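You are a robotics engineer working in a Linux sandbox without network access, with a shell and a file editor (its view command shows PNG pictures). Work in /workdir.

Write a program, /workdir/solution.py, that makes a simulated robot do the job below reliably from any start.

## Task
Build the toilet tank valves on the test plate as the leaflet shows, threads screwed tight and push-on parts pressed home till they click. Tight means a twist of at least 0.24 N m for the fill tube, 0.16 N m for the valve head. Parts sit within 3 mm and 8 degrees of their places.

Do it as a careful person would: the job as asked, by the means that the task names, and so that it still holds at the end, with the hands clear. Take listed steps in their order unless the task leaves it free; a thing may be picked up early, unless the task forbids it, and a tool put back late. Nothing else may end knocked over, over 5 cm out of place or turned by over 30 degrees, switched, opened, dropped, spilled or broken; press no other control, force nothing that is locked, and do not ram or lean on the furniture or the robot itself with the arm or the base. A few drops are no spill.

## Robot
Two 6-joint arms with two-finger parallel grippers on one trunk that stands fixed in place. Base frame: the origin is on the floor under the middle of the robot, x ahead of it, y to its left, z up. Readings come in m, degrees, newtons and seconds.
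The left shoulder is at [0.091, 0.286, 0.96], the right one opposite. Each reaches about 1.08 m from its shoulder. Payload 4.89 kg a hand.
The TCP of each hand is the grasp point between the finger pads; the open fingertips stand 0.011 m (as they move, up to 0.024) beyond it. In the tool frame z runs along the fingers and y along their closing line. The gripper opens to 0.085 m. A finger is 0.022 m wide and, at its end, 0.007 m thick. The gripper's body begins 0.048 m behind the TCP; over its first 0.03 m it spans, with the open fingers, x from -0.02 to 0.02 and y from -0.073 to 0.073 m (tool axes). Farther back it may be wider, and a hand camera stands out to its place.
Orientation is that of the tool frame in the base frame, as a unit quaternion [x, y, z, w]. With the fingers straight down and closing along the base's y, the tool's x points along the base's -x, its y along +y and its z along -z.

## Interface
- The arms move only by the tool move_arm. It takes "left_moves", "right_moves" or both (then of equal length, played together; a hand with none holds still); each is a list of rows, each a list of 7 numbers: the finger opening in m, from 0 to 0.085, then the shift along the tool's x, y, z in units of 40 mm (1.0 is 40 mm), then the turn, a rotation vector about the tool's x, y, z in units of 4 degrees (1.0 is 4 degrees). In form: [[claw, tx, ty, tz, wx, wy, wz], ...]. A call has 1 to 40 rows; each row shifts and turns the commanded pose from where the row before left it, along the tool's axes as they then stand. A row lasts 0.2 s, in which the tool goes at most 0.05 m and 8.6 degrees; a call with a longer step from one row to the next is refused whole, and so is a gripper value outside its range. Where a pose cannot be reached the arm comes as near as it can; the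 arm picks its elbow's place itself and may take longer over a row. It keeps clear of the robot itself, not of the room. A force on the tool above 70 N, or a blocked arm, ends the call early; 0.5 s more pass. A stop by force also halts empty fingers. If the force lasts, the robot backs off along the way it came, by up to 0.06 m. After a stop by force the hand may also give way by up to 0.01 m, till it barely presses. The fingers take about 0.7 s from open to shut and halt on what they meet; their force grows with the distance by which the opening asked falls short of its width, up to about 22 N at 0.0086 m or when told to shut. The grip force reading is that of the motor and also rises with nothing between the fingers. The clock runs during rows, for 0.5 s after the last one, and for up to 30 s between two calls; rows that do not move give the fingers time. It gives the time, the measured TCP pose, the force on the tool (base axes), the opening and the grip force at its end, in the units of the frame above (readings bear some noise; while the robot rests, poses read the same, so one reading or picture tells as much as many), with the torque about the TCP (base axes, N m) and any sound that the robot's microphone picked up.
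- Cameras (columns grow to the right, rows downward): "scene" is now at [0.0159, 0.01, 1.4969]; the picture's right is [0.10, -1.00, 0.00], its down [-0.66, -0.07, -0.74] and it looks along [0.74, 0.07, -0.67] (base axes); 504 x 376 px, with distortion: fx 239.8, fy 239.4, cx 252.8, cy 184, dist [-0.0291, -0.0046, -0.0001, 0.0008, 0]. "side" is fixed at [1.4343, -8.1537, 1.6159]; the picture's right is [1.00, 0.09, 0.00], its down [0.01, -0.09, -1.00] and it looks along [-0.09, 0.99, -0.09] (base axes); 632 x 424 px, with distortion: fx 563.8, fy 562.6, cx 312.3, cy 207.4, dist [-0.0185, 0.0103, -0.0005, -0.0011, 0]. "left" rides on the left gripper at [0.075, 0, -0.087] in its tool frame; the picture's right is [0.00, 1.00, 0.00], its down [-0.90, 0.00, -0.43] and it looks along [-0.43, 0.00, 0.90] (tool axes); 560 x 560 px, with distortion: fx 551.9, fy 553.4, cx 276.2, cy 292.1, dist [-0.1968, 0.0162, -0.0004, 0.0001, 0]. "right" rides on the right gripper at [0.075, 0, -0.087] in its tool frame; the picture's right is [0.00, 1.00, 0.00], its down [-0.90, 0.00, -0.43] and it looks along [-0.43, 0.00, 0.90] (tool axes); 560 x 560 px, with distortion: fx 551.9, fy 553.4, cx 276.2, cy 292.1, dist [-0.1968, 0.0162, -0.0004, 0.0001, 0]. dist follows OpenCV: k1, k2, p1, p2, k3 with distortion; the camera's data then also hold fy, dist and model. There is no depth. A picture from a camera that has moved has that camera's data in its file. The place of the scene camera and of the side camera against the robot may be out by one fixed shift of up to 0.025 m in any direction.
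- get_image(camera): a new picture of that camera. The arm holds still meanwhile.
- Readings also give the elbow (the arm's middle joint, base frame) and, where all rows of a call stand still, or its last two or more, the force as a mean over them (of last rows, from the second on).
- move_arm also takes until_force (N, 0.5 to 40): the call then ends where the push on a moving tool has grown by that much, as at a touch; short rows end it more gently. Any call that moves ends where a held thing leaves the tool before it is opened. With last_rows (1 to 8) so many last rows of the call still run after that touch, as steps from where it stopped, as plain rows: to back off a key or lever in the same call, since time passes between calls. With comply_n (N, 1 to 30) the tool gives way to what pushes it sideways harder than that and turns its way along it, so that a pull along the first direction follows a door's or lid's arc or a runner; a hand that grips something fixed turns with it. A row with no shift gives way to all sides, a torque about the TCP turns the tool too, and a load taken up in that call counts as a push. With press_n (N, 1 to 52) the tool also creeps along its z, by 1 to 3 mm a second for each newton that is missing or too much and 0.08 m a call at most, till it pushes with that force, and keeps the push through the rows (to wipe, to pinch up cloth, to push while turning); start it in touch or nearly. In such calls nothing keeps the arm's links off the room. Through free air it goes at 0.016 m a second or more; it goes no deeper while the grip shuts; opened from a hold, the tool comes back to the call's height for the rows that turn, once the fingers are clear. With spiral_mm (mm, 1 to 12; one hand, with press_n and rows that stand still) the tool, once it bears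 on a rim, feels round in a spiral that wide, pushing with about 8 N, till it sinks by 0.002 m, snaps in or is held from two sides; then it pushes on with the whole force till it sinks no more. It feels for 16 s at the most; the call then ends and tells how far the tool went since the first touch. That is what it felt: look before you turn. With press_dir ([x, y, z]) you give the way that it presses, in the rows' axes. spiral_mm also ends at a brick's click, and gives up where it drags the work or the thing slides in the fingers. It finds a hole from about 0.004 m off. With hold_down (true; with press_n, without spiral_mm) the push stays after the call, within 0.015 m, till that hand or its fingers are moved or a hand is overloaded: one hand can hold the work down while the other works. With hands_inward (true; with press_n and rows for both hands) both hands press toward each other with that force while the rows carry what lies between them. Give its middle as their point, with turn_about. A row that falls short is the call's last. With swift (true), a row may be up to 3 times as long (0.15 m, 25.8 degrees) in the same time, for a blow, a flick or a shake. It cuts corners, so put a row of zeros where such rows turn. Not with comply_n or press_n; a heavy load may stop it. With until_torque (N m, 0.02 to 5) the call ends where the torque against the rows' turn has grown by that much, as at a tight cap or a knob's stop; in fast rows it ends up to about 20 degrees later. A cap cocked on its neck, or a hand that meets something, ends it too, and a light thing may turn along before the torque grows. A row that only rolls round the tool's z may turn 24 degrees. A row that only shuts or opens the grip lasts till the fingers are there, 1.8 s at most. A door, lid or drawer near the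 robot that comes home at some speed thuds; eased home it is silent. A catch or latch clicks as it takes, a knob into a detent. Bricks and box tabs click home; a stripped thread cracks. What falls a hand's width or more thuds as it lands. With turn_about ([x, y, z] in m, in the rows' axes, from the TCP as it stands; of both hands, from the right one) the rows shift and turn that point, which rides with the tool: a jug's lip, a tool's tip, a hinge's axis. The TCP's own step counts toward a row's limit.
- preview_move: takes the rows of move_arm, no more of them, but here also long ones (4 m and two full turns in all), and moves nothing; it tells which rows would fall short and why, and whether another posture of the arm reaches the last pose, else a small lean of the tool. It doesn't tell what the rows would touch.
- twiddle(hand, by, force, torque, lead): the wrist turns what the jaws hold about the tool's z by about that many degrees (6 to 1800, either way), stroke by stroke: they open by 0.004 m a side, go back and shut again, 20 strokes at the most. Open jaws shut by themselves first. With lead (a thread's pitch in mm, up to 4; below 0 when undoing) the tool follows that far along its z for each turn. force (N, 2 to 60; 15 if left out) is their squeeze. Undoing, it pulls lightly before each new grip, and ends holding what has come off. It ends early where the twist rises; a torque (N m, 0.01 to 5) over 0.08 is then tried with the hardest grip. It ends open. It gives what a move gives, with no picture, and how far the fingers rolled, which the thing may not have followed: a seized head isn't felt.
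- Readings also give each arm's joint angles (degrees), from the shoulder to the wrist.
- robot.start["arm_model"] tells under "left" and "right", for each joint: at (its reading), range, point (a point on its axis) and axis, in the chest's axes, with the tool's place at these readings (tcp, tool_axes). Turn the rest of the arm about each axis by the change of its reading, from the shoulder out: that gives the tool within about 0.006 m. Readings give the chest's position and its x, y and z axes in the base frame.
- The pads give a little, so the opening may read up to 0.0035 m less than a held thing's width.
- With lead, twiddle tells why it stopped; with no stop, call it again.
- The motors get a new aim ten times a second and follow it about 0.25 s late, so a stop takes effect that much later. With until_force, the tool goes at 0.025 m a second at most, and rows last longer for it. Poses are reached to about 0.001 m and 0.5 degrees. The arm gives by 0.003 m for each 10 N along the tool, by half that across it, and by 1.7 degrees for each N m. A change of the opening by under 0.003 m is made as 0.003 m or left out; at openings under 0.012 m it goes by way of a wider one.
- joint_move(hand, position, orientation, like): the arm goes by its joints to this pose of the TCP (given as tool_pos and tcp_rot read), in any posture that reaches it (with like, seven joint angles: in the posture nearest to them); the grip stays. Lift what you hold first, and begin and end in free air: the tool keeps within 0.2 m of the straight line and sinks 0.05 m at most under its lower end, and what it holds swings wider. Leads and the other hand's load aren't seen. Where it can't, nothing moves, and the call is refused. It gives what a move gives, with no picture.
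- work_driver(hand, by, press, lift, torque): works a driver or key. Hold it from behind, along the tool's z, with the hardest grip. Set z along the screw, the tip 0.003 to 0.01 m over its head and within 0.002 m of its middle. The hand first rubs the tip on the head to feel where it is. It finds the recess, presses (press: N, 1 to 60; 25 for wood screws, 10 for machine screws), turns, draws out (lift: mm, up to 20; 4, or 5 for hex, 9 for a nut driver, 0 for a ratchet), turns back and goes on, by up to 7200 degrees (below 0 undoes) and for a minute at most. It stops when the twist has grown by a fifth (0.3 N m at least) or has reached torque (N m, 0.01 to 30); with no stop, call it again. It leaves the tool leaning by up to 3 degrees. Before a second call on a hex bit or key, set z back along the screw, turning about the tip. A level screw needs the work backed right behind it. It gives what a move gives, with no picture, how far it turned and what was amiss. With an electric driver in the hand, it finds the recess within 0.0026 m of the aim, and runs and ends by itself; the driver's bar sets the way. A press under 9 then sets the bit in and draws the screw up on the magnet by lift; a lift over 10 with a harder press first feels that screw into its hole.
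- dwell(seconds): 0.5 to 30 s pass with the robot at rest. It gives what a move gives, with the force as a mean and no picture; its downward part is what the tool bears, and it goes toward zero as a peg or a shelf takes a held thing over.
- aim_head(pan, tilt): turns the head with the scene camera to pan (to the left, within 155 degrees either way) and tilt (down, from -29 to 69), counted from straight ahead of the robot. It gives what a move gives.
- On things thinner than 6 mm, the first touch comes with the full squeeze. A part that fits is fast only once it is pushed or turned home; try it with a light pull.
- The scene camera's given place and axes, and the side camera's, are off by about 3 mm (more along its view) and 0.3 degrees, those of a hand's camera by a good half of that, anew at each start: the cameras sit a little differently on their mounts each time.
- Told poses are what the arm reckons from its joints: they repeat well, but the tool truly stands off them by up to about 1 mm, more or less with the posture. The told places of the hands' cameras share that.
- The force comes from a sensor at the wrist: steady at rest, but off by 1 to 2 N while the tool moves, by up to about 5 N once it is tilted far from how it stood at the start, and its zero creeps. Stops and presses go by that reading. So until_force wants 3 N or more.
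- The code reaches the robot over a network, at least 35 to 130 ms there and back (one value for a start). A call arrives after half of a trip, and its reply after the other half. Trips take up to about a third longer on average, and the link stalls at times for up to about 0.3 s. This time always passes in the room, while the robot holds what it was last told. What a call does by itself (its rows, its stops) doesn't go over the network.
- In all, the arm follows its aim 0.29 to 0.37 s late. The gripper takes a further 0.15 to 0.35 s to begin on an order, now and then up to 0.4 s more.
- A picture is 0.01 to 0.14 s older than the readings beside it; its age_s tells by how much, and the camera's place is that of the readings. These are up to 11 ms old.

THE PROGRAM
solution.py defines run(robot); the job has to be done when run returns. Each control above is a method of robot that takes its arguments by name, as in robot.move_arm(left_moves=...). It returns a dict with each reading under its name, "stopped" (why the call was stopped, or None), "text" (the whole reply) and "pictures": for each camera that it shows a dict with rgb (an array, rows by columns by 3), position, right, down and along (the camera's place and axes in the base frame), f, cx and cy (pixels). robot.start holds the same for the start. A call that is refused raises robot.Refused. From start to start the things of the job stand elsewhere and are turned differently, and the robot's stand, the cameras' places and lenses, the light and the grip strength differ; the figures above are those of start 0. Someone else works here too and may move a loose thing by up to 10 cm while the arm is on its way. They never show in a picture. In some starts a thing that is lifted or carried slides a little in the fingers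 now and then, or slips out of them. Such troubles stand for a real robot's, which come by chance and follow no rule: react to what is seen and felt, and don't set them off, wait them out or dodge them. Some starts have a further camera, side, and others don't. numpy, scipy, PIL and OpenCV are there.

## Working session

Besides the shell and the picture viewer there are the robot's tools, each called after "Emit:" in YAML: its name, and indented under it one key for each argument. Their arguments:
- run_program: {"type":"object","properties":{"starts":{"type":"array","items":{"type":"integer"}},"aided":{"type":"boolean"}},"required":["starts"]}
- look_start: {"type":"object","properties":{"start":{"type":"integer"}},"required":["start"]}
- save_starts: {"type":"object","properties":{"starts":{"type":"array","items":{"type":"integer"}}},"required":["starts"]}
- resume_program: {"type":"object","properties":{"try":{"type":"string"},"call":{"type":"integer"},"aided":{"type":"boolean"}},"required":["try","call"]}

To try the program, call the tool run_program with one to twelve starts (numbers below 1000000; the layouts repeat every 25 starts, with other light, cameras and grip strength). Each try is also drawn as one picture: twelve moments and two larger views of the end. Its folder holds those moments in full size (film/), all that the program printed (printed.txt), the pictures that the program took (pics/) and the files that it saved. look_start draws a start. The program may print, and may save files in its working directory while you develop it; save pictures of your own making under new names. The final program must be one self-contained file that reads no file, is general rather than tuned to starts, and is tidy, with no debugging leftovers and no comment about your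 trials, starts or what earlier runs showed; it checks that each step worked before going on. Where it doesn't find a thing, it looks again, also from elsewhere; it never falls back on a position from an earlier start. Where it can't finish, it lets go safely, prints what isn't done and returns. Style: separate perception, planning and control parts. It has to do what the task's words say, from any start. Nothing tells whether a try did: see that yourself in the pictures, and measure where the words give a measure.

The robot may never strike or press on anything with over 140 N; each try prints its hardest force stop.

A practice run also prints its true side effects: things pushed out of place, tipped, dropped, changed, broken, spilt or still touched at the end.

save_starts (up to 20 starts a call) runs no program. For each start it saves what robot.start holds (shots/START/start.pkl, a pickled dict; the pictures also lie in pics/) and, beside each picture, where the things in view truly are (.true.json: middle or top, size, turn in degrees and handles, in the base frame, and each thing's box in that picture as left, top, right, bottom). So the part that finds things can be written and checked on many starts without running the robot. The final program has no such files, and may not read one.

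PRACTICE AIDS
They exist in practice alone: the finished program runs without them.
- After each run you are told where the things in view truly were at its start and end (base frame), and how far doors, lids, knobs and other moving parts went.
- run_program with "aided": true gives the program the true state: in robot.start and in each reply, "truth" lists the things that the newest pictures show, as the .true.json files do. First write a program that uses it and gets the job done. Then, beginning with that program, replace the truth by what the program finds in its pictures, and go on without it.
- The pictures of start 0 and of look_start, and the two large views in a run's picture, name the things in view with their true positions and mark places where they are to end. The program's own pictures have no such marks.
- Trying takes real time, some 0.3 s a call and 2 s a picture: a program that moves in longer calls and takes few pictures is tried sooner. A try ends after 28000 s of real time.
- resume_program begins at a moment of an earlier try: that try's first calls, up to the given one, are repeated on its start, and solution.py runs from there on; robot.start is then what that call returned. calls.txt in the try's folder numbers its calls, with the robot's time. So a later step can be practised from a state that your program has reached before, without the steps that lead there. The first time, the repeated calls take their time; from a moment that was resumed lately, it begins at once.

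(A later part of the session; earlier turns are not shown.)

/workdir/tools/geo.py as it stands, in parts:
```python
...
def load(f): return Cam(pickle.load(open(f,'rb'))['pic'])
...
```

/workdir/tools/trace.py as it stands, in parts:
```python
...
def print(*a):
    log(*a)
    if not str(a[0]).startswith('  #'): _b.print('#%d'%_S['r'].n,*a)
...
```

Emit:
run_program:
  starts: [200,201,202,203,204,205,206,207,208,209,210,211]

```text
start 200: the program ran to its end; ended at 802 s after 290 calls; force stops 0; side effects: none; picture: runs/034_start200/film.png
truly, at the start (base frame, m): shank gasket middle [0.69, -0.226, 0.745], turned -102.0 degrees; float cup middle [1.028, 0.078, 0.764], turned -172.0 degrees; valve seal middle [0.768, 0.26, 0.746], turned -27.0 degrees; flush seal middle [0.762, -0.331, 0.745], turned -142.0 degrees; flush canister middle [0.694, -0.071, 0.782], turned -165.0 degrees; fill tube middle [0.698, 0.077, 0.756], turned 96.0 degrees; valve head middle [0.782, 0.364, 0.753], turned 69.0 degrees; valve cap middle [1.011, 0.235, 0.751], turned -167.0 degrees; guide post middle [0.92, 0.25, 0.81], turned -90.0 degrees; stop knob middle [0.772, -0.055, 0.749], turned 127.0 degrees; overflow tube middle [0.92, 0.18, 0.808], turned -90.0 degrees
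truly, at the end (base frame, m): flush seal middle [0.869, -0.086, 0.777], turned -118.0 degrees; flush canister middle [0.87, -0.085, 0.825], turned -171.0 degrees; guide post middle [0.87, -0.085, 0.835], turned -90.0 degrees; stop knob middle [0.87, -0.085, 0.895], turned 121.0 degrees; overflow tube middle [0.87, -0.17, 0.832], turned -126.0 degrees
valve seal: it left the fingers

start 201: the program ran to its end; ended at 772 s after 269 calls; force stops 0; side effects: none; picture: runs/034_start201/film.png
truly, at the start (base frame, m): shank gasket middle [0.706, 0.108, 0.745], turned -75.0 degrees; float cup middle [0.745, 0.243, 0.764], turned -99.0 degrees; valve seal middle [0.615, 0.069, 0.746], turned 75.0 degrees; flush seal middle [0.851, -0.262, 0.745], turned -79.0 degrees; flush canister middle [0.694, 0.001, 0.782], turned -39.0 degrees; fill tube middle [0.658, 0.385, 0.756], turned 72.0 degrees; valve head middle [0.765, 0.337, 0.753], turned 125.0 degrees; valve cap middle [0.997, 0.368, 0.751], turned -49.0 degrees; guide post middle [0.87, 0.3, 0.81], turned -90.0 degrees; stop knob middle [0.657, -0.301, 0.749], turned 162.0 degrees; overflow tube middle [0.87, 0.23, 0.808], turned -90.0 degrees
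truly, at the end (base frame, m): float cup middle [0.821, 0.076, 0.812], turned -115.0 degrees; flush seal middle [0.819, -0.035, 0.777], turned -62.0 degrees; flush canister middle [0.82, -0.036, 0.825], turned -45.0 degrees; fill tube middle [0.82, 0.075, 0.843], turned 150.0 degrees; valve head middle [0.82, 0.075, 0.912], turned 103.0 degrees; valve cap middle [0.82, 0.075, 0.928], turned -67.0 degrees; guide post middle [0.82, -0.035, 0.835], turned -139.0 degrees; stop knob middle [0.82, -0.035, 0.895], turned -179.0 degrees; overflow tube middle [0.82, -0.12, 0.832], turned -115.0 degrees

start 202: the program ran to its end; ended at 852 s after 320 calls; force stops 0; side effects: none; picture: runs/034_start202/film.png
truly, at the start (base frame, m): shank gasket middle [0.766, 0.112, 0.745], turned -22.0 degrees; float cup middle [0.685, -0.031, 0.764], turned 39.0 degrees; valve seal middle [0.704, 0.088, 0.746], turned -170.0 degrees; flush seal middle [0.649, -0.345, 0.745], turned 41.0 degrees; flush canister middle [0.946, -0.105, 0.782], turned 168.0 degrees; fill tube middle [0.743, 0.312, 0.756], turned 47.0 degrees; valve head middle [0.639, 0.085, 0.753], turned -41.0 degrees; valve cap middle [0.691, 0.198, 0.751], turned -98.0 degrees; guide post middle [0.87, 0.2, 0.81], turned -90.0 degrees; stop knob middle [0.971, -0.366, 0.749], turned -9.0 degrees; overflow tube middle [0.87, 0.13, 0.808], turned -90.0 degrees
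truly, at the end (base frame, m): shank gasket middle [0.82, -0.025, 0.771], turned -34.0 degrees; float cup middle [0.821, -0.025, 0.812], turned 28.0 degrees; valve seal middle [0.819, -0.025, 0.927], turned -170.0 degrees; flush seal middle [0.82, -0.136, 0.777], turned 79.0 degrees; flush canister middle [0.82, -0.135, 0.825], turned 150.0 degrees; fill tube middle [0.82, -0.025, 0.843], turned 144.0 degrees; valve head middle [0.82, -0.025, 0.912], turned -53.0 degrees; valve cap middle [0.82, -0.025, 0.928], turned -116.0 degrees; guide post middle [0.82, -0.135, 0.835], turned -135.0 degrees; stop knob middle [0.82, -0.135, 0.895], turned 9.0 degrees; overflow tube middle [0.82, -0.22, 0.832], turned -119.0 degrees
valve seal: it left the fingers
flush seal: it left the fingers
guide post: it left the fingers

start 203: the program ran to its end; ended at 929 s after 337 calls; force stops 0; side effects: none; picture: runs/034_start203/film.png
truly, at the start (base frame, m): shank gasket middle [0.699, 0.322, 0.745], turned -113.0 degrees; float cup middle [0.43, 0.48, 0.764], turned -165.0 degrees; valve seal middle [0.381, 0.599, 0.746], turned 70.0 degrees; flush seal middle [0.525, 0.384, 0.745], turned -143.0 degrees; flush canister middle [0.779, 0.112, 0.782], turned 75.0 degrees; fill tube middle [0.545, 0.532, 0.756], turned 19.0 degrees; valve head middle [0.462, 0.632, 0.753], turned 125.0 degrees; valve cap middle [0.714, 0.612, 0.751], turned -27.0 degrees; guide post middle [0.544, 0.686, 0.81], turned -45.0 degrees; stop knob middle [0.949, 0.294, 0.749], turned 130.0 degrees; overflow tube middle [0.594, 0.636, 0.808], turned -45.0 degrees
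truly, at the end (base frame, m): shank gasket middle [0.669, 0.492, 0.771], turned -113.0 degrees; float cup middle [0.668, 0.491, 0.812], turned 178.0 degrees; valve seal middle [0.668, 0.491, 0.927], turned 40.0 degrees; flush seal middle [0.746, 0.413, 0.777], turned -142.0 degrees; flush canister middle [0.747, 0.414, 0.825], turned 113.0 degrees; fill tube middle [0.668, 0.491, 0.843], turned -176.0 degrees; valve head middle [0.668, 0.491, 0.912], turned 96.0 degrees; valve cap middle [0.668, 0.491, 0.928], turned -41.0 degrees; guide post middle [0.746, 0.414, 0.835], turned -66.0 degrees; stop knob middle [0.746, 0.414, 0.895], turned 141.0 degrees; overflow tube middle [0.806, 0.354, 0.832], turned -75.0 degrees
guide post: it left the fingers
flush canister: it left the fingers

start 204: the program ran to its end; ended at 822 s after 293 calls; force stops 0; side effects: none; picture: runs/034_start204/film.png
truly, at the start (base frame, m): shank gasket middle [0.817, 0.425, 0.745], turned -166.0 degrees; float cup middle [0.729, 0.12, 0.764], turned 60.0 degrees; valve seal middle [0.688, 0.289, 0.746], turned -60.0 degrees; flush seal middle [0.833, -0.318, 0.745], turned -11.0 degrees; flush canister middle [0.749, -0.087, 0.782], turned 17.0 degrees; fill tube middle [0.985, 0.122, 0.756], turned -90.0 degrees; valve head middle [0.688, -0.003, 0.753], turned -86.0 degrees; valve cap middle [1.027, 0.397, 0.751], turned -61.0 degrees; guide post middle [0.92, 0.25, 0.81], turned -90.0 degrees; stop knob middle [0.756, -0.272, 0.749], turned -140.0 degrees; overflow tube middle [0.92, 0.18, 0.808], turned -90.0 degrees
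truly, at the end (base frame, m): flush seal middle [0.87, -0.085, 0.777], turned 7.0 degrees; flush canister middle [0.87, -0.085, 0.825], turned 11.0 degrees; guide post middle [0.87, -0.085, 0.835], turned -96.0 degrees; stop knob middle [0.87, -0.085, 0.895], turned -128.0 degrees; overflow tube middle [0.87, -0.17, 0.832], turned -126.0 degrees

start 205: the program ran to its end; ended at 798 s after 282 calls; force stops 0; side effects: none; picture: runs/034_start205/film.png
truly, at the start (base frame, m): shank gasket middle [0.7, 0.372, 0.745], turned -130.0 degrees; float cup middle [0.799, 0.347, 0.764], turned 48.0 degrees; valve seal middle [0.802, 0.138, 0.746], turned 156.0 degrees; flush seal middle [0.708, -0.112, 0.745], turned 75.0 degrees; flush canister middle [0.758, 0.028, 0.782], turned 176.0 degrees; fill tube middle [0.69, 0.151, 0.756], turned 109.0 degrees; valve head middle [1.026, 0.4, 0.753], turned -14.0 degrees; valve cap middle [0.837, 0.232, 0.751], turned -153.0 degrees; guide post middle [0.92, 0.25, 0.81], turned -90.0 degrees; stop knob middle [0.984, -0.15, 0.749], turned 156.0 degrees; overflow tube middle [0.92, 0.18, 0.808], turned -90.0 degrees
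truly, at the end (base frame, m): shank gasket middle [0.869, 0.026, 0.771], turned -155.0 degrees; float cup middle [0.869, 0.025, 0.812], turned 6.0 degrees; flush seal middle [0.869, -0.086, 0.777], turned 86.0 degrees; flush canister middle [0.87, -0.085, 0.825], turned 163.0 degrees; fill tube middle [0.87, 0.025, 0.843], turned 151.0 degrees; valve head middle [0.87, 0.025, 0.912], turned -28.0 degrees; valve cap middle [0.87, 0.025, 0.928], turned -167.0 degrees; guide post middle [0.87, -0.085, 0.835], turned -96.0 degrees; stop knob middle [0.87, -0.085, 0.895], turned 156.0 degrees; overflow tube middle [0.87, -0.17, 0.832], turned -126.0 degrees

start 206: the program ran to its end; ended at 818 s after 276 calls; force stops 0; side effects: none; picture: runs/034_start206/film.png
truly, at the start (base frame, m): shank gasket middle [0.674, -0.055, 0.745], turned 23.0 degrees; float cup middle [0.937, -0.032, 0.764], turned -166.0 degrees; valve seal middle [0.732, -0.036, 0.746], turned 78.0 degrees; flush seal middle [0.68, -0.353, 0.745], turned -98.0 degrees; flush canister middle [0.92, -0.128, 0.782], turned -129.0 degrees; fill tube middle [0.73, 0.351, 0.756], turned 130.0 degrees; valve head middle [0.683, 0.048, 0.753], turned 141.0 degrees; valve cap middle [1.053, 0.2, 0.751], turned 173.0 degrees; guide post middle [0.87, 0.25, 0.81], turned -90.0 degrees; stop knob middle [0.682, -0.135, 0.749], turned -115.0 degrees; overflow tube middle [0.87, 0.18, 0.808], turned -90.0 degrees
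truly, at the end (base frame, m): float cup middle [0.819, 0.025, 0.812], turned -115.0 degrees; flush seal middle [0.819, -0.085, 0.777], turned -67.0 degrees; flush canister middle [0.821, -0.085, 0.825], turned -129.0 degrees; fill tube middle [0.82, 0.025, 0.843], turned 146.0 degrees; valve head middle [0.82, 0.025, 0.912], turned 145.0 degrees; valve cap middle [0.82, 0.025, 0.928], turned 165.0 degrees; guide post middle [0.82, -0.085, 0.835], turned -100.0 degrees; stop knob middle [0.82, -0.085, 0.895], turned -115.0 degrees; overflow tube middle [0.82, -0.17, 0.832], turned -114.0 degrees

start 207: the program ran to its end; ended at 953 s after 315 calls; force stops 0; side effects: none; picture: runs/034_start207/film.png
truly, at the start (base frame, m): shank gasket middle [0.693, 0.348, 0.745], turned -128.0 degrees; float cup middle [0.706, 0.226, 0.764], turned -90.0 degrees; valve seal middle [0.945, 0.052, 0.746], turned 126.0 degrees; flush seal middle [0.778, -0.307, 0.745], turned -28.0 degrees; flush canister middle [0.916, -0.055, 0.782], turned 174.0 degrees; fill tube middle [0.821, 0.104, 0.756], turned -91.0 degrees; valve head middle [0.652, -0.054, 0.753], turned -50.0 degrees; valve cap middle [0.685, 0.035, 0.751], turned -62.0 degrees; guide post middle [0.87, 0.25, 0.81], turned -90.0 degrees; stop knob middle [0.918, -0.353, 0.749], turned -75.0 degrees; overflow tube middle [0.87, 0.18, 0.808], turned -90.0 degrees
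truly, at the end (base frame, m): float cup middle [0.821, 0.026, 0.812], turned -106.0 degrees; flush seal middle [0.819, -0.086, 0.777], turned -11.0 degrees; flush canister middle [0.82, -0.085, 0.825], turned -168.0 degrees; fill tube middle [0.82, 0.025, 0.843], turned -18.0 degrees; valve head middle [0.82, 0.025, 0.912], turned -33.0 degrees; valve cap middle [0.82, 0.025, 0.928], turned -56.0 degrees; guide post middle [0.82, -0.085, 0.835], turned -102.0 degrees; stop knob middle [0.82, -0.085, 0.895], turned -57.0 degrees; overflow tube middle [0.82, -0.17, 0.832], turned -114.0 degrees
fill tube: the fingers met something on their way down
fill tube: the fingers met something on their way down

start 208: the program ran to its end; ended at 809 s after 293 calls; force stops 0; side effects: none; picture: runs/034_start208/film.png
truly, at the start (base frame, m): shank gasket middle [0.781, 0.302, 0.745], turned 12.0 degrees; float cup middle [0.645, -0.006, 0.764], turned 53.0 degrees; valve seal middle [0.72, 0.238, 0.746], turned 151.0 degrees; flush seal middle [0.677, -0.237, 0.745], turned 95.0 degrees; flush canister middle [0.945, -0.03, 0.782], turned 143.0 degrees; fill tube middle [0.88, 0.151, 0.756], turned 160.0 degrees; valve head middle [0.708, 0.321, 0.753], turned -88.0 degrees; valve cap middle [0.695, 0.463, 0.751], turned 104.0 degrees; guide post middle [0.87, 0.3, 0.81], turned -90.0 degrees; stop knob middle [0.794, -0.237, 0.749], turned 23.0 degrees; overflow tube middle [0.87, 0.23, 0.808], turned -90.0 degrees
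truly, at the end (base frame, m): shank gasket middle [0.821, 0.076, 0.771], turned -7.0 degrees; float cup middle [0.82, 0.074, 0.812], turned 47.0 degrees; valve seal middle [0.82, 0.075, 0.927], turned 139.0 degrees; flush seal middle [0.82, -0.035, 0.777], turned 113.0 degrees; flush canister middle [0.82, -0.034, 0.825], turned 137.0 degrees; fill tube middle [0.82, 0.075, 0.843], turned 28.0 degrees; valve head middle [0.82, 0.075, 0.912], turned -111.0 degrees; valve cap middle [0.82, 0.075, 0.928], turned 69.0 degrees; guide post middle [0.82, -0.035, 0.835], turned -18.0 degrees; stop knob middle [0.82, -0.035, 0.895], turned 35.0 degrees; overflow tube middle [0.82, -0.12, 0.832], turned -115.0 degrees

start 209: the program ran to its end; ended at 831 s after 289 calls; force stops 0; side effects: none; picture: runs/034_start209/film.png
truly, at the start (base frame, m): shank gasket middle [0.69, -0.221, 0.745], turned -127.0 degrees; float cup middle [0.699, 0.352, 0.764], turned -94.0 degrees; valve seal middle [0.689, -0.161, 0.746], turned -105.0 degrees; flush seal middle [0.692, -0.318, 0.745], turned -153.0 degrees; flush canister middle [0.932, -0.358, 0.782], turned 169.0 degrees; fill tube middle [0.688, -0.054, 0.756], turned -70.0 degrees; valve head middle [0.672, 0.068, 0.753], turned 14.0 degrees; valve cap middle [0.744, 0.271, 0.751], turned 78.0 degrees; guide post middle [0.87, 0.15, 0.81], turned -90.0 degrees; stop knob middle [0.773, -0.434, 0.749], turned 168.0 degrees; overflow tube middle [0.87, 0.08, 0.808], turned -90.0 degrees
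truly, at the end (base frame, m): shank gasket middle [0.821, -0.074, 0.771], turned -152.0 degrees; float cup middle [0.82, -0.074, 0.812], turned -126.0 degrees; flush seal middle [0.819, -0.184, 0.777], turned -134.0 degrees; flush canister middle [0.821, -0.185, 0.825], turned -176.0 degrees; fill tube middle [0.82, -0.075, 0.843], turned -174.0 degrees; valve head middle [0.82, -0.075, 0.912], turned 2.0 degrees; valve cap middle [0.82, -0.075, 0.928], turned 53.0 degrees; guide post middle [0.82, -0.185, 0.835], turned -120.0 degrees; stop knob middle [0.82, -0.185, 0.895], turned 171.0 degrees; overflow tube middle [0.82, -0.27, 0.832], turned -114.0 degrees

start 210: the program ran to its end; ended at 827 s after 295 calls; force stops 0; side effects: none; picture: runs/034_start210/film.png
truly, at the start (base frame, m): shank gasket middle [0.84, 0.193, 0.745], turned -136.0 degrees; float cup middle [0.688, -0.069, 0.764], turned -135.0 degrees; valve seal middle [0.832, 0.131, 0.746], turned 159.0 degrees; flush seal middle [0.792, -0.31, 0.745], turned 3.0 degrees; flush canister middle [0.694, -0.212, 0.782], turned 56.0 degrees; fill tube middle [0.756, 0.345, 0.756], turned 80.0 degrees; valve head middle [0.729, 0.075, 0.753], turned 49.0 degrees; valve cap middle [0.755, 0.226, 0.751], turned 98.0 degrees; guide post middle [0.92, 0.25, 0.81], turned -90.0 degrees; stop knob middle [0.786, -0.11, 0.749], turned -178.0 degrees; overflow tube middle [0.92, 0.18, 0.808], turned -90.0 degrees
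truly, at the end (base frame, m): shank gasket middle [0.869, 0.025, 0.771], turned 173.0 degrees; float cup middle [0.87, 0.025, 0.812], turned -125.0 degrees; valve seal middle [0.87, 0.025, 0.927], turned -178.0 degrees; flush seal middle [0.869, -0.085, 0.777], turned 20.0 degrees; flush canister middle [0.87, -0.085, 0.825], turned 72.0 degrees; fill tube middle [0.87, 0.025, 0.843], turned 153.0 degrees; valve head middle [0.87, 0.025, 0.912], turned 54.0 degrees; valve cap middle [0.87, 0.025, 0.928], turned 77.0 degrees; guide post middle [0.87, -0.085, 0.835], turned -89.0 degrees; stop knob middle [0.87, -0.085, 0.895], turned -172.0 degrees; overflow tube middle [0.87, -0.17, 0.832], turned -126.0 degrees
flush canister: it is no longer where it was
flush canister: it left the fingers

start 211: the program ran to its end; ended at 914 s after 312 calls; force stops 0; side effects: none; picture: runs/034_start211/film.png
truly, at the start (base frame, m): shank gasket middle [0.733, 0.101, 0.745], turned -117.0 degrees; float cup middle [0.996, 0.022, 0.764], turned 42.0 degrees; valve seal middle [0.824, 0.092, 0.746], turned -112.0 degrees; flush seal middle [0.747, -0.036, 0.745], turned 59.0 degrees; flush canister middle [0.946, -0.365, 0.782], turned 38.0 degrees; fill tube middle [0.723, 0.203, 0.756], turned -168.0 degrees; valve head middle [0.732, 0.351, 0.753], turned -100.0 degrees; valve cap middle [0.849, 0.279, 0.751], turned -159.0 degrees; guide post middle [0.92, 0.2, 0.81], turned -90.0 degrees; stop knob middle [0.879, -0.506, 0.749], turned -168.0 degrees; overflow tube middle [0.92, 0.13, 0.808], turned -90.0 degrees
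truly, at the end (base frame, m): shank gasket middle [0.869, -0.025, 0.771], turned -131.0 degrees; float cup middle [0.87, -0.025, 0.812], turned 38.0 degrees; valve seal middle [0.87, -0.025, 0.927], turned -118.0 degrees; flush seal middle [0.87, -0.135, 0.777], turned 64.0 degrees; flush canister middle [0.871, -0.135, 0.825], turned 56.0 degrees; fill tube middle [0.87, -0.025, 0.843], turned 86.0 degrees; valve head middle [0.87, -0.025, 0.912], turned -121.0 degrees; valve cap middle [0.87, -0.025, 0.928], turned -177.0 degrees; guide post middle [0.87, -0.135, 0.835], turned -96.0 degrees; stop knob middle [0.87, -0.135, 0.895], turned -31.0 degrees; overflow tube middle [0.87, -0.22, 0.832], turned -108.0 degrees
stop knob: it left the fingers
```

```bash
cd /workdir && ls runs/034_start200 runs/034_start200/pics | head -30; ls runs/034_start200/pics | wc -l; head -c 900 runs/034_start207/calls.txt; echo; grep -n -i "stopped" runs/034_start207/calls.txt | cut -c1-220 | head -12; grep -v "^  #" runs/033_start182/log.txt | grep -A12 "find fill tube" | cut -c1-170
```

```text
runs/034_start200:
calls.txt
film
film.png
pics
printed.txt
solution.py

runs/034_start200/pics:
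000_left.json
000_left.png
000_right.json
000_right.png
000_scene.json
000_scene.png
000_side.json
000_side.png
004_right.json
004_right.png
007_right.json
007_right.png
010_right.json
010_right.png
014_right.json
014_right.png
019_left.json
019_left.png
021_left.json
021_left.png
025_left.json
156
1 7.0 s move_arm
2 9.6 s move_arm
3 9.7 s get_image
4 14.2 s move_arm
5 14.4 s get_image
6 21.0 s move_arm
7 26.2 s move_arm
8 26.5 s get_image
9 34.5 s move_arm
10 36.8 s move_arm
11 36.9 s get_image
12 43.9 s move_arm
13 44.0 s get_image
14 51.5 s move_arm
15 51.6 s get_image
16 56.4 s move_arm
17 61.6 s move_arm
18 61.7 s get_image
19 67.1 s move_arm
20 67.3 s get_image
21 75.7 s move_arm
22 75.8 s get_image
23 82.3 s move_arm
24 82.4 s get_image
25 88.3 s move_arm
26 88.4 s get_image
27 91.2 s move_arm
28 91.4 s get_image
29 95.7 s move_arm
30 95.8 s get_image
31 98.2 s move_arm
32 98.3 s get_image
33 103.2 s move_arm
34 105.4 s move_arm
35 105.5 s get_image
36 108.4 s move_arm
37 108.5 s get_image
38 129.2 s move_arm
39 132.6 s move_arm
40 132.8 s get_image
41 135.2 s move_arm
42 139.3 s move_arm
43 139.4 s get_image
44 140.8 s move_arm
45 142.8 s move_arm
46 145.2 s move_arm
47 147
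== find fill tube #54
 locate 0.75 1 (array([ 68. , 174.8,  -7.5]), array([-99.9,  -0.4,  -3.8])) 
 found 1 views score 0.75 [ 68.  174.8  -7.5] [-99.9  -0.4  -3.8] 
 take left tilt -90 h 35 x 0 d 6 open 33 spot (array([-72.6, 200.2,  -7.5]), array([-99.9,   0. ,  -3.9])) cost 4.0
 held 0.93 moved [-0.  -0.2 -0.1] 0.1 
 held 0.95 moved [-0.  -0.2 -0.1] 0.0 
== find fill tube #70
 locate 0.79 1 (array([-72.2, 199.8,  -7.3]), array([-99.9,  -0.5,  -3.5])) 
 locate 0.81 2 (array([-71.9, 199.9,  -7.6]), array([-99.9,  -0.6,  -4.3])) 
 found 2 views score 0.81 [-71.9 199.9  -7.6] [-99.9  -0.6  -4.3] 
 take left tilt -20 h 100 x 0 d 6 open 43 spot None cost 0.6
 held 0.71 moved [ 0.7 -0.   0.4] 0.1 
 held 0.74 moved [ 7.9  0.2 12.1] 6.1 
 held 0.71 moved [ 0.2  0.  -0.1] 0.1 
 inserted [0.4 0.9 1.4]
 seated 0.73 [-0.6  0.4 -1. ] 
== find float cup #100
 locate 0.91 1 (array([-114.7,  295.5,  -26. ]), array([ -0.,  -0., 100.])) 
 found 1 views score 0.91 [-114.7  295.5  -26. ] [ -0.  -0. 100.] 
```

View /workdir/runs/034_start200/film.png

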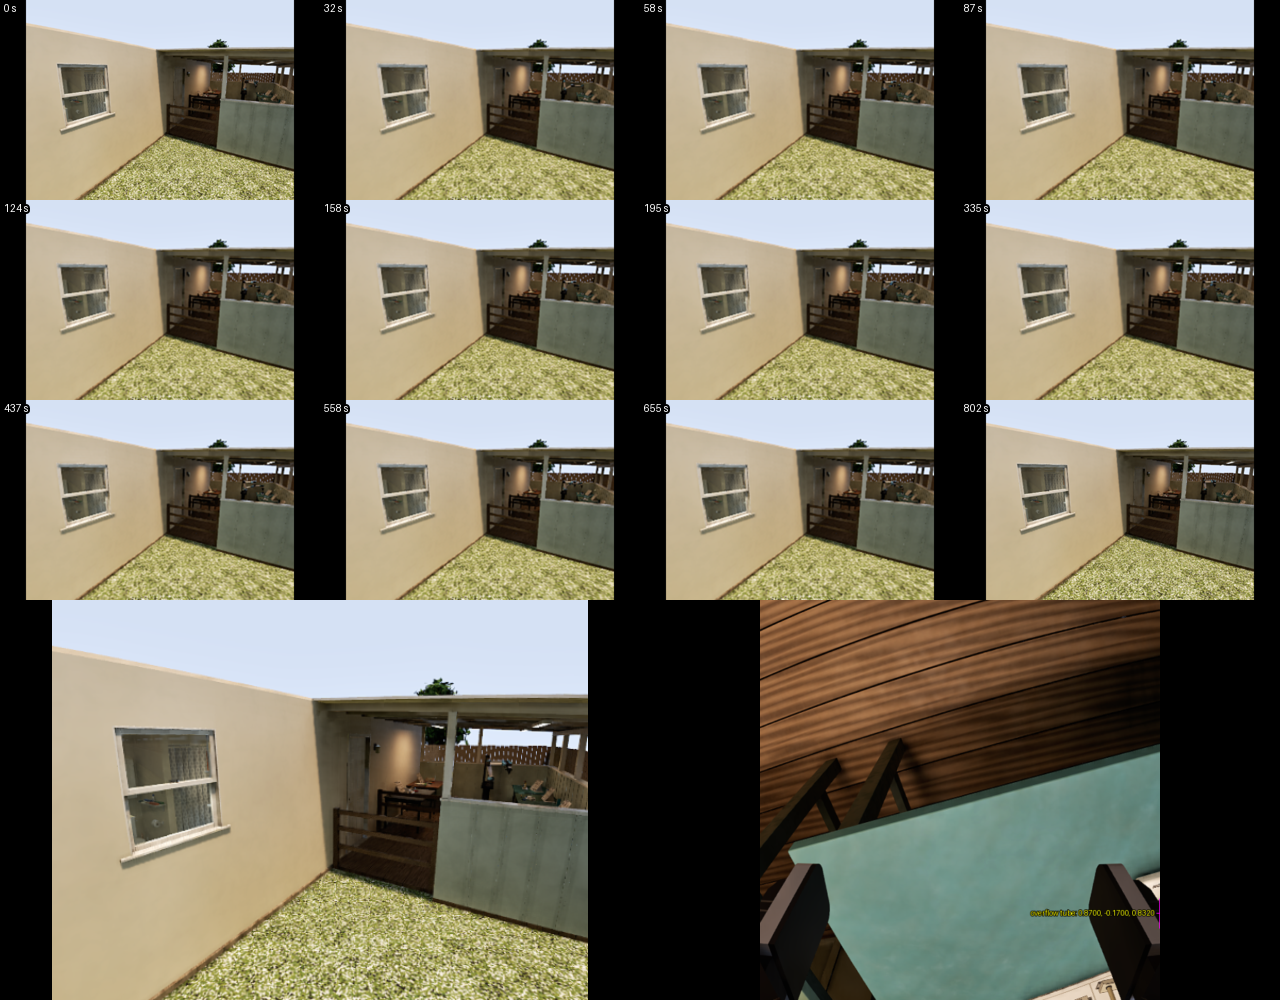

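```bash
cd /workdir && cat > tools/fin.py <<'EOF'
import sys,glob,json,cv2,numpy as np
# for final builds: the last hand pictures that show the whole fill valve (found by the float's blue and the cap's orange)
ims=[]; n=int(sys.argv[1])
for r in sys.argv[2:]:
    fs=[f for f in sorted(glob.glob('/workdir/runs/%s/pics/*.png'%r)) if 'left' in f or 'right' in f]
    pick=[]
    for f in fs[::-1]:
        im=cv2.imread(f); h=cv2.cvtColor(im,cv2.COLOR_BGR2HSV)
        blue=((h[...,0]>104)&(h[...,0]<118)&(h[...,1]>120)&(h[...,2]>50)).sum()
        orange=((h[...,0]>7)&(h[...,0]<20)&(h[...,1]>190)&(h[...,2]>110)).sum()
        if blue>2500 and orange>2500: pick=[f]; break
    for f in pick+fs[-1:]:
        ims.append(cv2.putText(cv2.resize(cv2.imread(f)[::-1,::-1].copy(),(n,n),interpolation=cv2.INTER_AREA),r[4:]+' '+f.split('/')[-1][:3],(5,20),0,0.6,(0,0,255),2))
while len(ims)%4: ims.append(ims[0]*0)
cv2.imwrite('/workdir/tmp/m.png',np.vstack([np.hstack(ims[i:i+4]) for i in range(0,len(ims),4)]))
EOF
python tools/fin.py 380 034_start200 034_start204; ls runs/034_start207/pics/*.png | sed -n 22,40p | tr '\n' ' '
```

```text
runs/034_start207/pics/059_left.png runs/034_start207/pics/065_left.png runs/034_start207/pics/068_left.png runs/034_start207/pics/081_left.png runs/034_start207/pics/083_left.png runs/034_start207/pics/087_left.png runs/034_start207/pics/094_left.png runs/034_start207/pics/096_left.png runs/034_start207/pics/100_left.png runs/034_start207/pics/106_left.png runs/034_start207/pics/109_left.png runs/034_start207/pics/113_left.png runs/034_start207/pics/118_left.png runs/034_start207/pics/121_left.png runs/034_start207/pics/127_left.png runs/034_start207/pics/129_left.png runs/034_start207/pics/133_left.png runs/034_start207/pics/138_left.png runs/034_start207/pics/142_left.png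 
```

View /workdir/tmp/m.png

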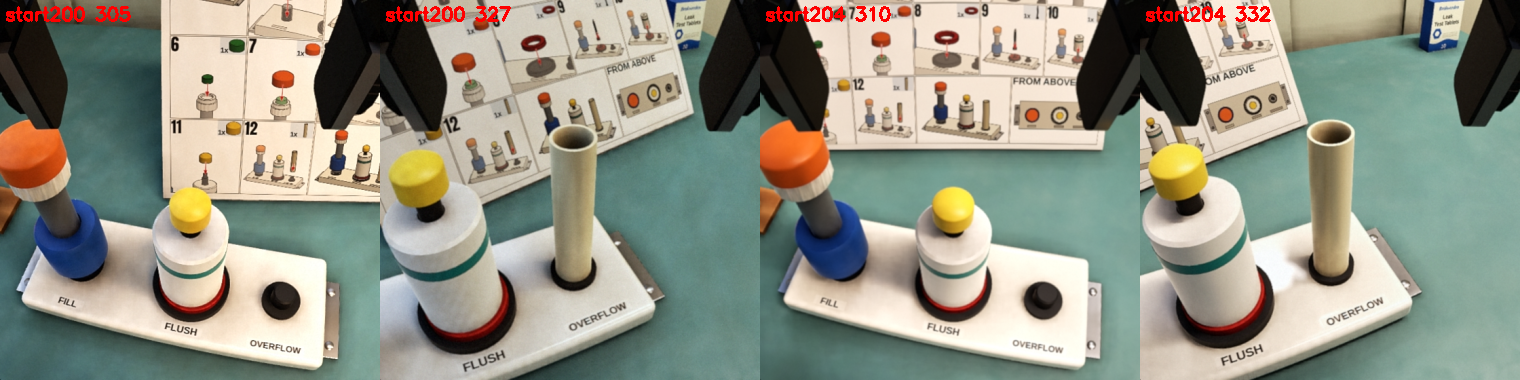

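```bash
cd /workdir && python - <<'EOF'
import cv2,numpy as np,json
ims=[]
for n in (65,68,81,83,87,94,96,100,106,109,113,118):
    f='runs/034_start207/pics/%03d_left.png'%n
    ims.append(cv2.putText(cv2.resize(cv2.imread(f)[::-1,::-1].copy(),(380,380),interpolation=cv2.INTER_AREA),str(n),(5,20),0,0.6,(0,0,255),2))
cv2.imwrite('tmp/m.png',np.vstack([np.hstack(ims[i:i+4]) for i in range(0,12,4)]))
EOF
sed -n 52,100p runs/034_start207/calls.txt | tr '\n' ';'
```

```text
52 155.6 s move_arm;53 157.6 s move_arm;54 165.2 s move_arm;55 166.5 s move_arm;56 174.6 s move_arm;57 175.9 s move_arm;58 177.2 s move_arm;59 179.1 s move_arm;60 181.0 s move_arm;61 181.1 s get_image;62 183.2 s move_arm;63 183.4 s get_image;64 215.6 s move_arm;65 218.6 s move_arm;66 218.8 s get_image;67 219.9 s move_arm;68 222.2 s move_arm;69 223.1 s move_arm;70 225.1 s move_arm;71 227.2 s move_arm;72 227.4 s get_image;73 232.9 s move_arm;74 233.1 s get_image;75 268.2 s move_arm;76 271.4 s move_arm;77 271.5 s get_image;78 272.7 s move_arm;79 275.1 s move_arm;80 276.1 s move_arm;81 278.1 s move_arm;82 280.2 s move_arm;83 280.4 s get_image;84 286.2 s move_arm;85 286.3 s get_image;86 321.4 s move_arm;87 324.6 s move_arm;88 324.8 s get_image;89 325.9 s move_arm;90 328.5 s move_arm;91 329.8 s move_arm;92 332.0 s move_arm;93 332.1 s get_image;94 334.8 s move_arm;95 335.8 s move_arm;96 335.9 s get_image;97 338.6 s move_arm;98 340.0 s move_arm;99 342.0 s move_arm;100 344.3 s move_arm;
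```

View /workdir/tmp/m.png

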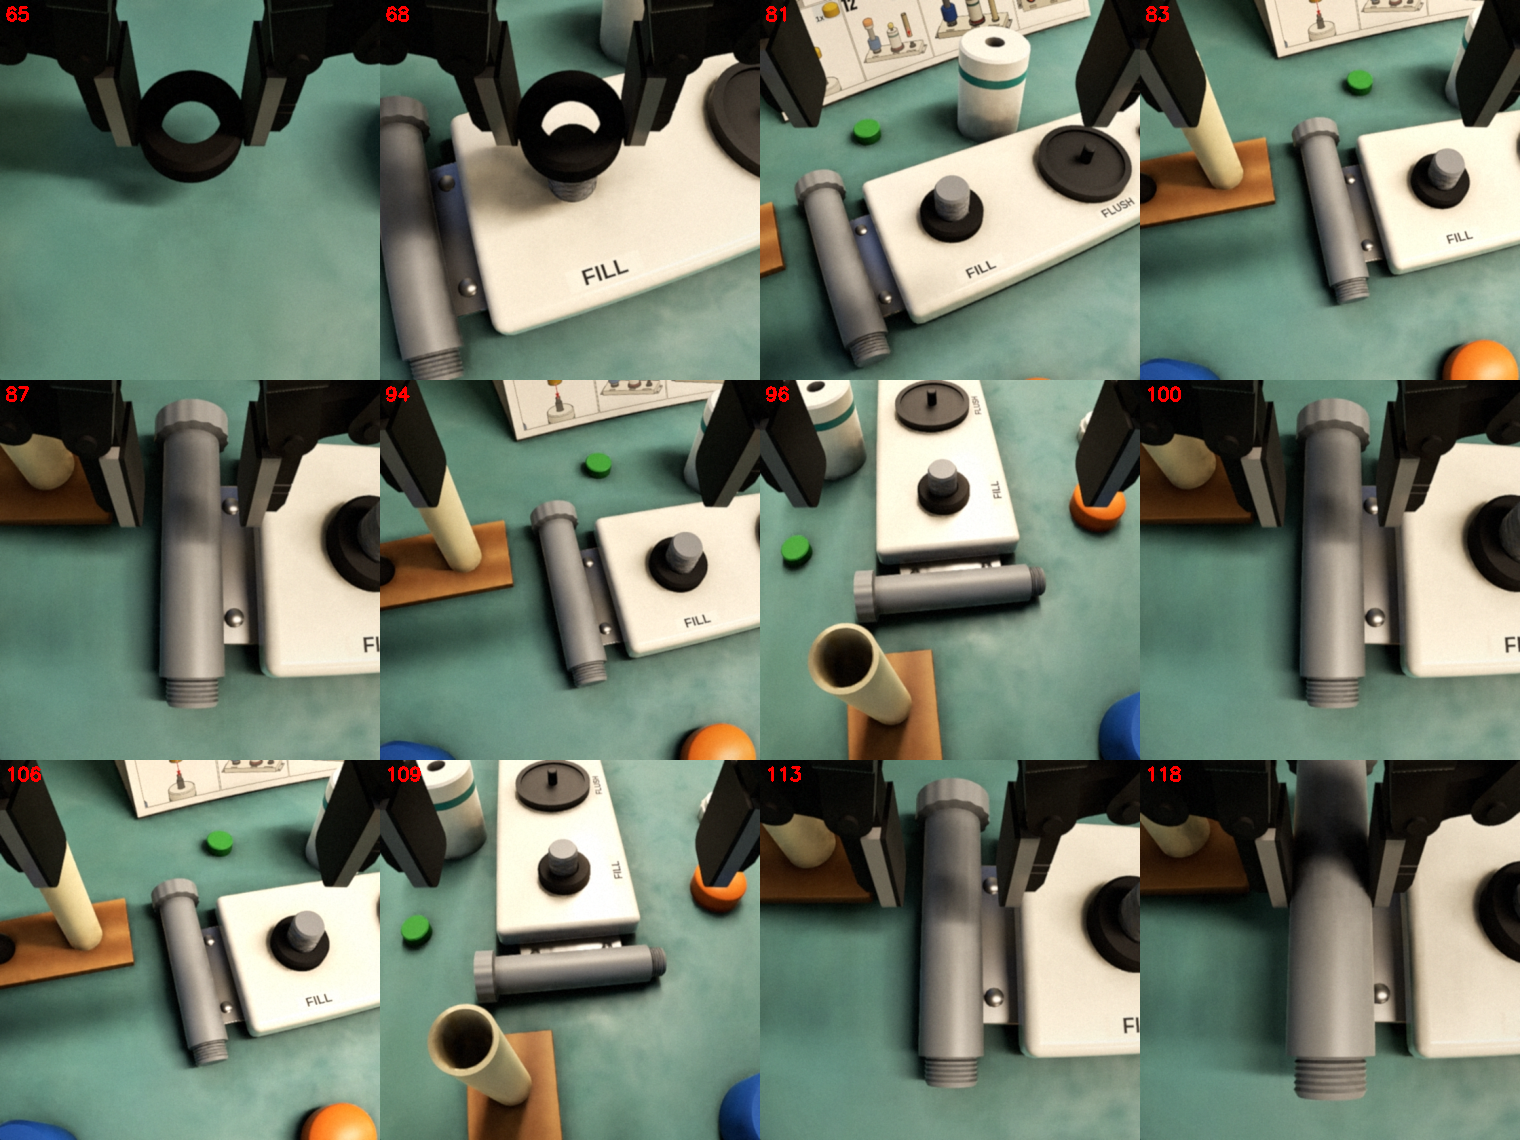

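```bash
cd /workdir && tools/build.sh && sed -n 280,310p src/30_planning.py
```

```text
2171 solution.py
    def room(self, side, origins, axes, opening, beside=(), load=None):
        """Joint angles of tool poses and the room around the arm; negative where it can't go.

        The finger ends may come close to the obstacles named in `beside`.
        """
        arm = self.arms[side]
        q, usable = arm.joints(origins, axes)
        room = np.where(usable, 1.0, -1.0)
        if usable.any():
            named = dict(obstacles(self.world) if self.world else {}, arm=[self._resting_arm(SIDES[side == "left"])])
            fingers, body = hand_spheres(opening)
            if load is not None:
                fingers = np.concatenate([fingers, load])

            def placed(spheres):
                return origins[usable][:, None] + spheres[:, :3] @ axes[usable].swapaxes(-1, -2)

            room[usable] = np.minimum.reduce([gaps(placed(fingers), fingers[:, 3], prism_table(named, beside)),
                                              gaps(placed(body), body[:, 3], prism_table(named)),
                                              gaps(*arm.spheres(q[usable]), prism_table(named))])
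        return q, room

    def supports(self, part):
        """What the fingers come close to when they fit a part."""
        return ("plate", part.station, part.name,
                *(other.name for other in self.world.fitted if other.station == part.station))

    def handlings(self, side, part, pose, holds, rise, beside, slack=SLACKS[0]):
        """For each hold, the least cost of having the part at a pose and `rise` above, and the tool's axes."""
        arm = self.arms[side]
        spin = turn_between(UP, pose.axis) @ rotation(np.radians(self.HEADINGS)[:, None] * UP)
```

Emit:
run_program:
  starts: [207]

```text
start 207: the program ran to its end; ended at 852 s after 298 calls; force stops 0; side effects: none; picture: runs/035_start207/film.png
truly, at the start (base frame, m): shank gasket middle [0.693, 0.348, 0.745], turned -128.0 degrees; float cup middle [0.706, 0.226, 0.764], turned -90.0 degrees; valve seal middle [0.945, 0.052, 0.746], turned 126.0 degrees; flush seal middle [0.778, -0.307, 0.745], turned -28.0 degrees; flush canister middle [0.916, -0.055, 0.782], turned 174.0 degrees; fill tube middle [0.821, 0.104, 0.756], turned -91.0 degrees; valve head middle [0.652, -0.054, 0.753], turned -50.0 degrees; valve cap middle [0.685, 0.035, 0.751], turned -62.0 degrees; guide post middle [0.87, 0.25, 0.81], turned -90.0 degrees; stop knob middle [0.918, -0.353, 0.749], turned -75.0 degrees; overflow tube middle [0.87, 0.18, 0.808], turned -90.0 degrees
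truly, at the end (base frame, m): float cup middle [0.821, 0.024, 0.812], turned -106.0 degrees; flush seal middle [0.819, -0.085, 0.777], turned -5.0 degrees; flush canister middle [0.82, -0.084, 0.825], turned 144.0 degrees; fill tube middle [0.82, 0.025, 0.843], turned -18.0 degrees; valve head middle [0.82, 0.025, 0.912], turned -34.0 degrees; valve cap middle [0.82, 0.025, 0.928], turned -56.0 degrees; guide post middle [0.82, -0.085, 0.835], turned -108.0 degrees; stop knob middle [0.82, -0.085, 0.895], turned -57.0 degrees; overflow tube middle [0.82, -0.17, 0.832], turned -114.0 degrees
#37 CHART missing fill tube
#298 END 852s
```

```bash
cd /workdir && sed -n 1,50p runs/035_start207/log.txt | cut -c1-190; python - <<'EOF'
import json
for n in (87,100,113,118):
    d=json.load(open('/workdir/runs/034_start207/pics/%03d_left.json'%n)); print(n,{k:d[k] for k in d if k in('position','right','down','along')})
EOF
```

```text
find_plate 0.02 [735.5 323.1 558. ]
find_plate 0.59 [827.5 -70.6 761.9]
find_plate 0.23 [812.3 -60.7 776.4]
find_plate 0.78 [822.4 -69.6 763.8]
find_plate 0.85 [822.9 -70.7 766.8]
  #10 36s r 3 {'until_force': 8} [0.8398, -0.1003, 0.9295] F [-0.5, -0.5, 1.0] Tz 0.0 w 0.0853 0.1  
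calibrate 0.86 [820.4 -69.7 765.3] 0.04 [ 1.3 -2.2  0.7]
calibrate 0.87 [821.4 -69.4 767.5] 0.09 [-0.5  0.8 -0.6]
chart leaflet [208. -12. -26.] rack False
CHART missing fill tube
== find fill tube #37
 locate 0.21 1 (array([ 246.4, -222.3,  -13.2]), array([-15.9,  98.7,   1.4])) 
 locate 0.15 1 (array([ 247.8, -222.7,  -14.4]), array([-16.5,  98.6,   2.6])) 
 locate 0.54 1 (array([-68.8, 173.2,  -9. ]), array([100. ,   1.1,   1.3])) 
 locate 0.69 2 (array([ 68.6, 174.6,  -7.2]), array([-99.9,  -0.2,  -5. ])) 
 found 2 views score 0.69 [ 68.6 174.6  -7.2] [-99.9  -0.2  -5. ] 
== find shank gasket #46
 locate 0.89 1 (array([-127. ,  418.3,  -26. ]), array([  0.,   0., 100.])) 
 found 1 views score 0.89 [-127.   418.3  -26. ] [  0.   0. 100.] 
 take left tilt 0 h 2 x 0 d 0 open 57 spot None cost 0.0
  #50 155s l 5 {'until_force': 8} [0.6947, 0.3492, 0.791] F [0.1, -0.2, 0.2] Tz 0.01 w 0.0572 0.1  
  #53 159s l 6 {'until_force': 6} [0.6944, 0.349, 0.7657] F [0.8, 0.0, -0.4] Tz 0.0 w 0.0572 0.0  
  #55 163s l 7 {'until_force': 12} [0.6944, 0.3492, 0.7953] F [0.8, 0.2, -1.3] Tz -0.02 w 0.0364 17.1  
 held 0.49 moved [ 0.1 -0.   0.2] 0.0 
  #58 170s l 2 {'until_force': 8} [0.8217, 0.0261, 0.8326] F [-0.3, 0.4, -0.1] Tz 0.02 w 0.0364 16.9  
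 held 0.52 moved [-0.1 -0.  -0. ] 0.0 
  #61 173s l 18 {'until_force': 4} [0.8216, 0.0252, 0.8207] F [1.1, 0.1, 0.3] Tz 0.0 w 0.0364 17.0 row 7 (left hand): FORCE 
SPIRAL shank gasket [ 0.  -0.3 28.4]
  #62 181s l 5 {'press_n': 8, 'spiral_mm': 5} [0.8215, 0.0255, 0.7915] F [0.5, 0.2, 1.1] Tz 0.01 w 0.042 38.3 row 5 (left hand): it sank and bears again, or is held from two sides ['the left
  #63 183s l 4 {'until_force': 4} [0.8215, 0.0255, 0.7915] F [0.6, -0.1, 0.9] Tz 0.01 w 0.042 39.2 row 3 (left hand): FORCE 
 inserted [ 0.1 -0.2 -0.8]
 seated 0.76 [0.3 0.  0.2] 
== find fill tube #67
 locate 0.73 1 (array([ 68.1, 175.1,  -7.3]), array([-99.9,  -0.6,  -3.9])) 
 found 1 views score 0.73 [ 68.1 175.1  -7.3] [-99.9  -0.6  -3.9] 
 take left tilt -100 h 65 x 0 d 6 open 33 spot (array([-72.6, 200. ,  -7.5]), array([-99.9,   0. ,  -3.9])) cost 3.8
  #71 225s l 3 {'until_force': 8} [0.8268, 0.1043, 0.8188] F [0.8, -0.5, -0.2] Tz 0.02 w 0.0328 0.0  
  #74 229s l 9 {'until_force': 6} [0.8268, 0.1054, 0.7762] F [0.4, 0.5, -0.1] Tz 0.02 w 0.0328 0.0  
  #76 232s l 7 {'until_force': 12} [0.8275, 0.1056, 0.8065] F [1.0, 0.3, -1.2] Tz 0.0 w 0.0268 39.2  
 held 0.82 moved [-0.4 -0.1 -0.1] 0.0 
  #79 236s l 1 {'until_force': 8} [0.6856, 0.1303, 0.8005] F [0.9, -0.4, -0.2] Tz 0.01 w 0.0264 38.5  
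 held 0.84 moved [-0.3 -0.1 -0.1] 0.0 
  #81 239s l 13 {'until_force': 4} [0.6855, 0.1313, 0.7767] F [0.0, -1.0, 0.8] Tz -0.01 w 0.0264 38.8 row 9 (left hand): FORCE 
== find fill tube #83
 locate 0.76 1 (array([-73. , 199.8,  -6.4]), array([-99.9,   0.5,  -4.2])) 
 locate 0.79 2 (array([-72.8, 199.8,  -6.4]), array([-99.9,   0.3,  -4.9])) 
 found 2 views score 0.79 [-72.8 199.8  -6.4] [-99.9   0.3  -4.9] 
 take left tilt -20 h 100 x 0 d 6 open 43 spot None cost 0.6
  #89 262s l 3 {'until_force': 8} [0.6321, 0.1308, 0.8187] F [-2.6, 1.9, 2.7] Tz -0.2 w 0.0428 0.2  
  #92 266s l 12 {'until_force': 6} [0.6322, 0.1301, 0.7603] F [-2.8, 0.5, 2.8] Tz -0.01 w 0.0428 0.0  
87 {'position': [0.7656, 0.1048, 0.9144], 'right': [-0.0039, 1.0, 0.0007], 'down': [0.9525, 0.0035, 0.3043], 'along': [0.3043, 0.0018, -0.9526]}
100 {'position': [0.765, 0.1038, 0.9136], 'right': [-0.0094, 0.9999, 0.0076], 'down': [0.9514, 0.0065, 0.3079], 'along': [0.3078, 0.0101, -0.9514]}
113 {'position': [0.7653, 0.1039, 0.914], 'right': [-0.0126, 0.9999, 0.0038], 'down': [0.9527, 0.0108, 0.3036], 'along': [0.3035, 0.0075, -0.9528]}
118 {'position': [0.7643, 0.1033, 0.9004], 'right': [-0.0112, 0.9999, 0.0123], 'down': [0.9497, 0.0069, 0.3131], 'along': [0.313, 0.0152, -0.9497]}
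```

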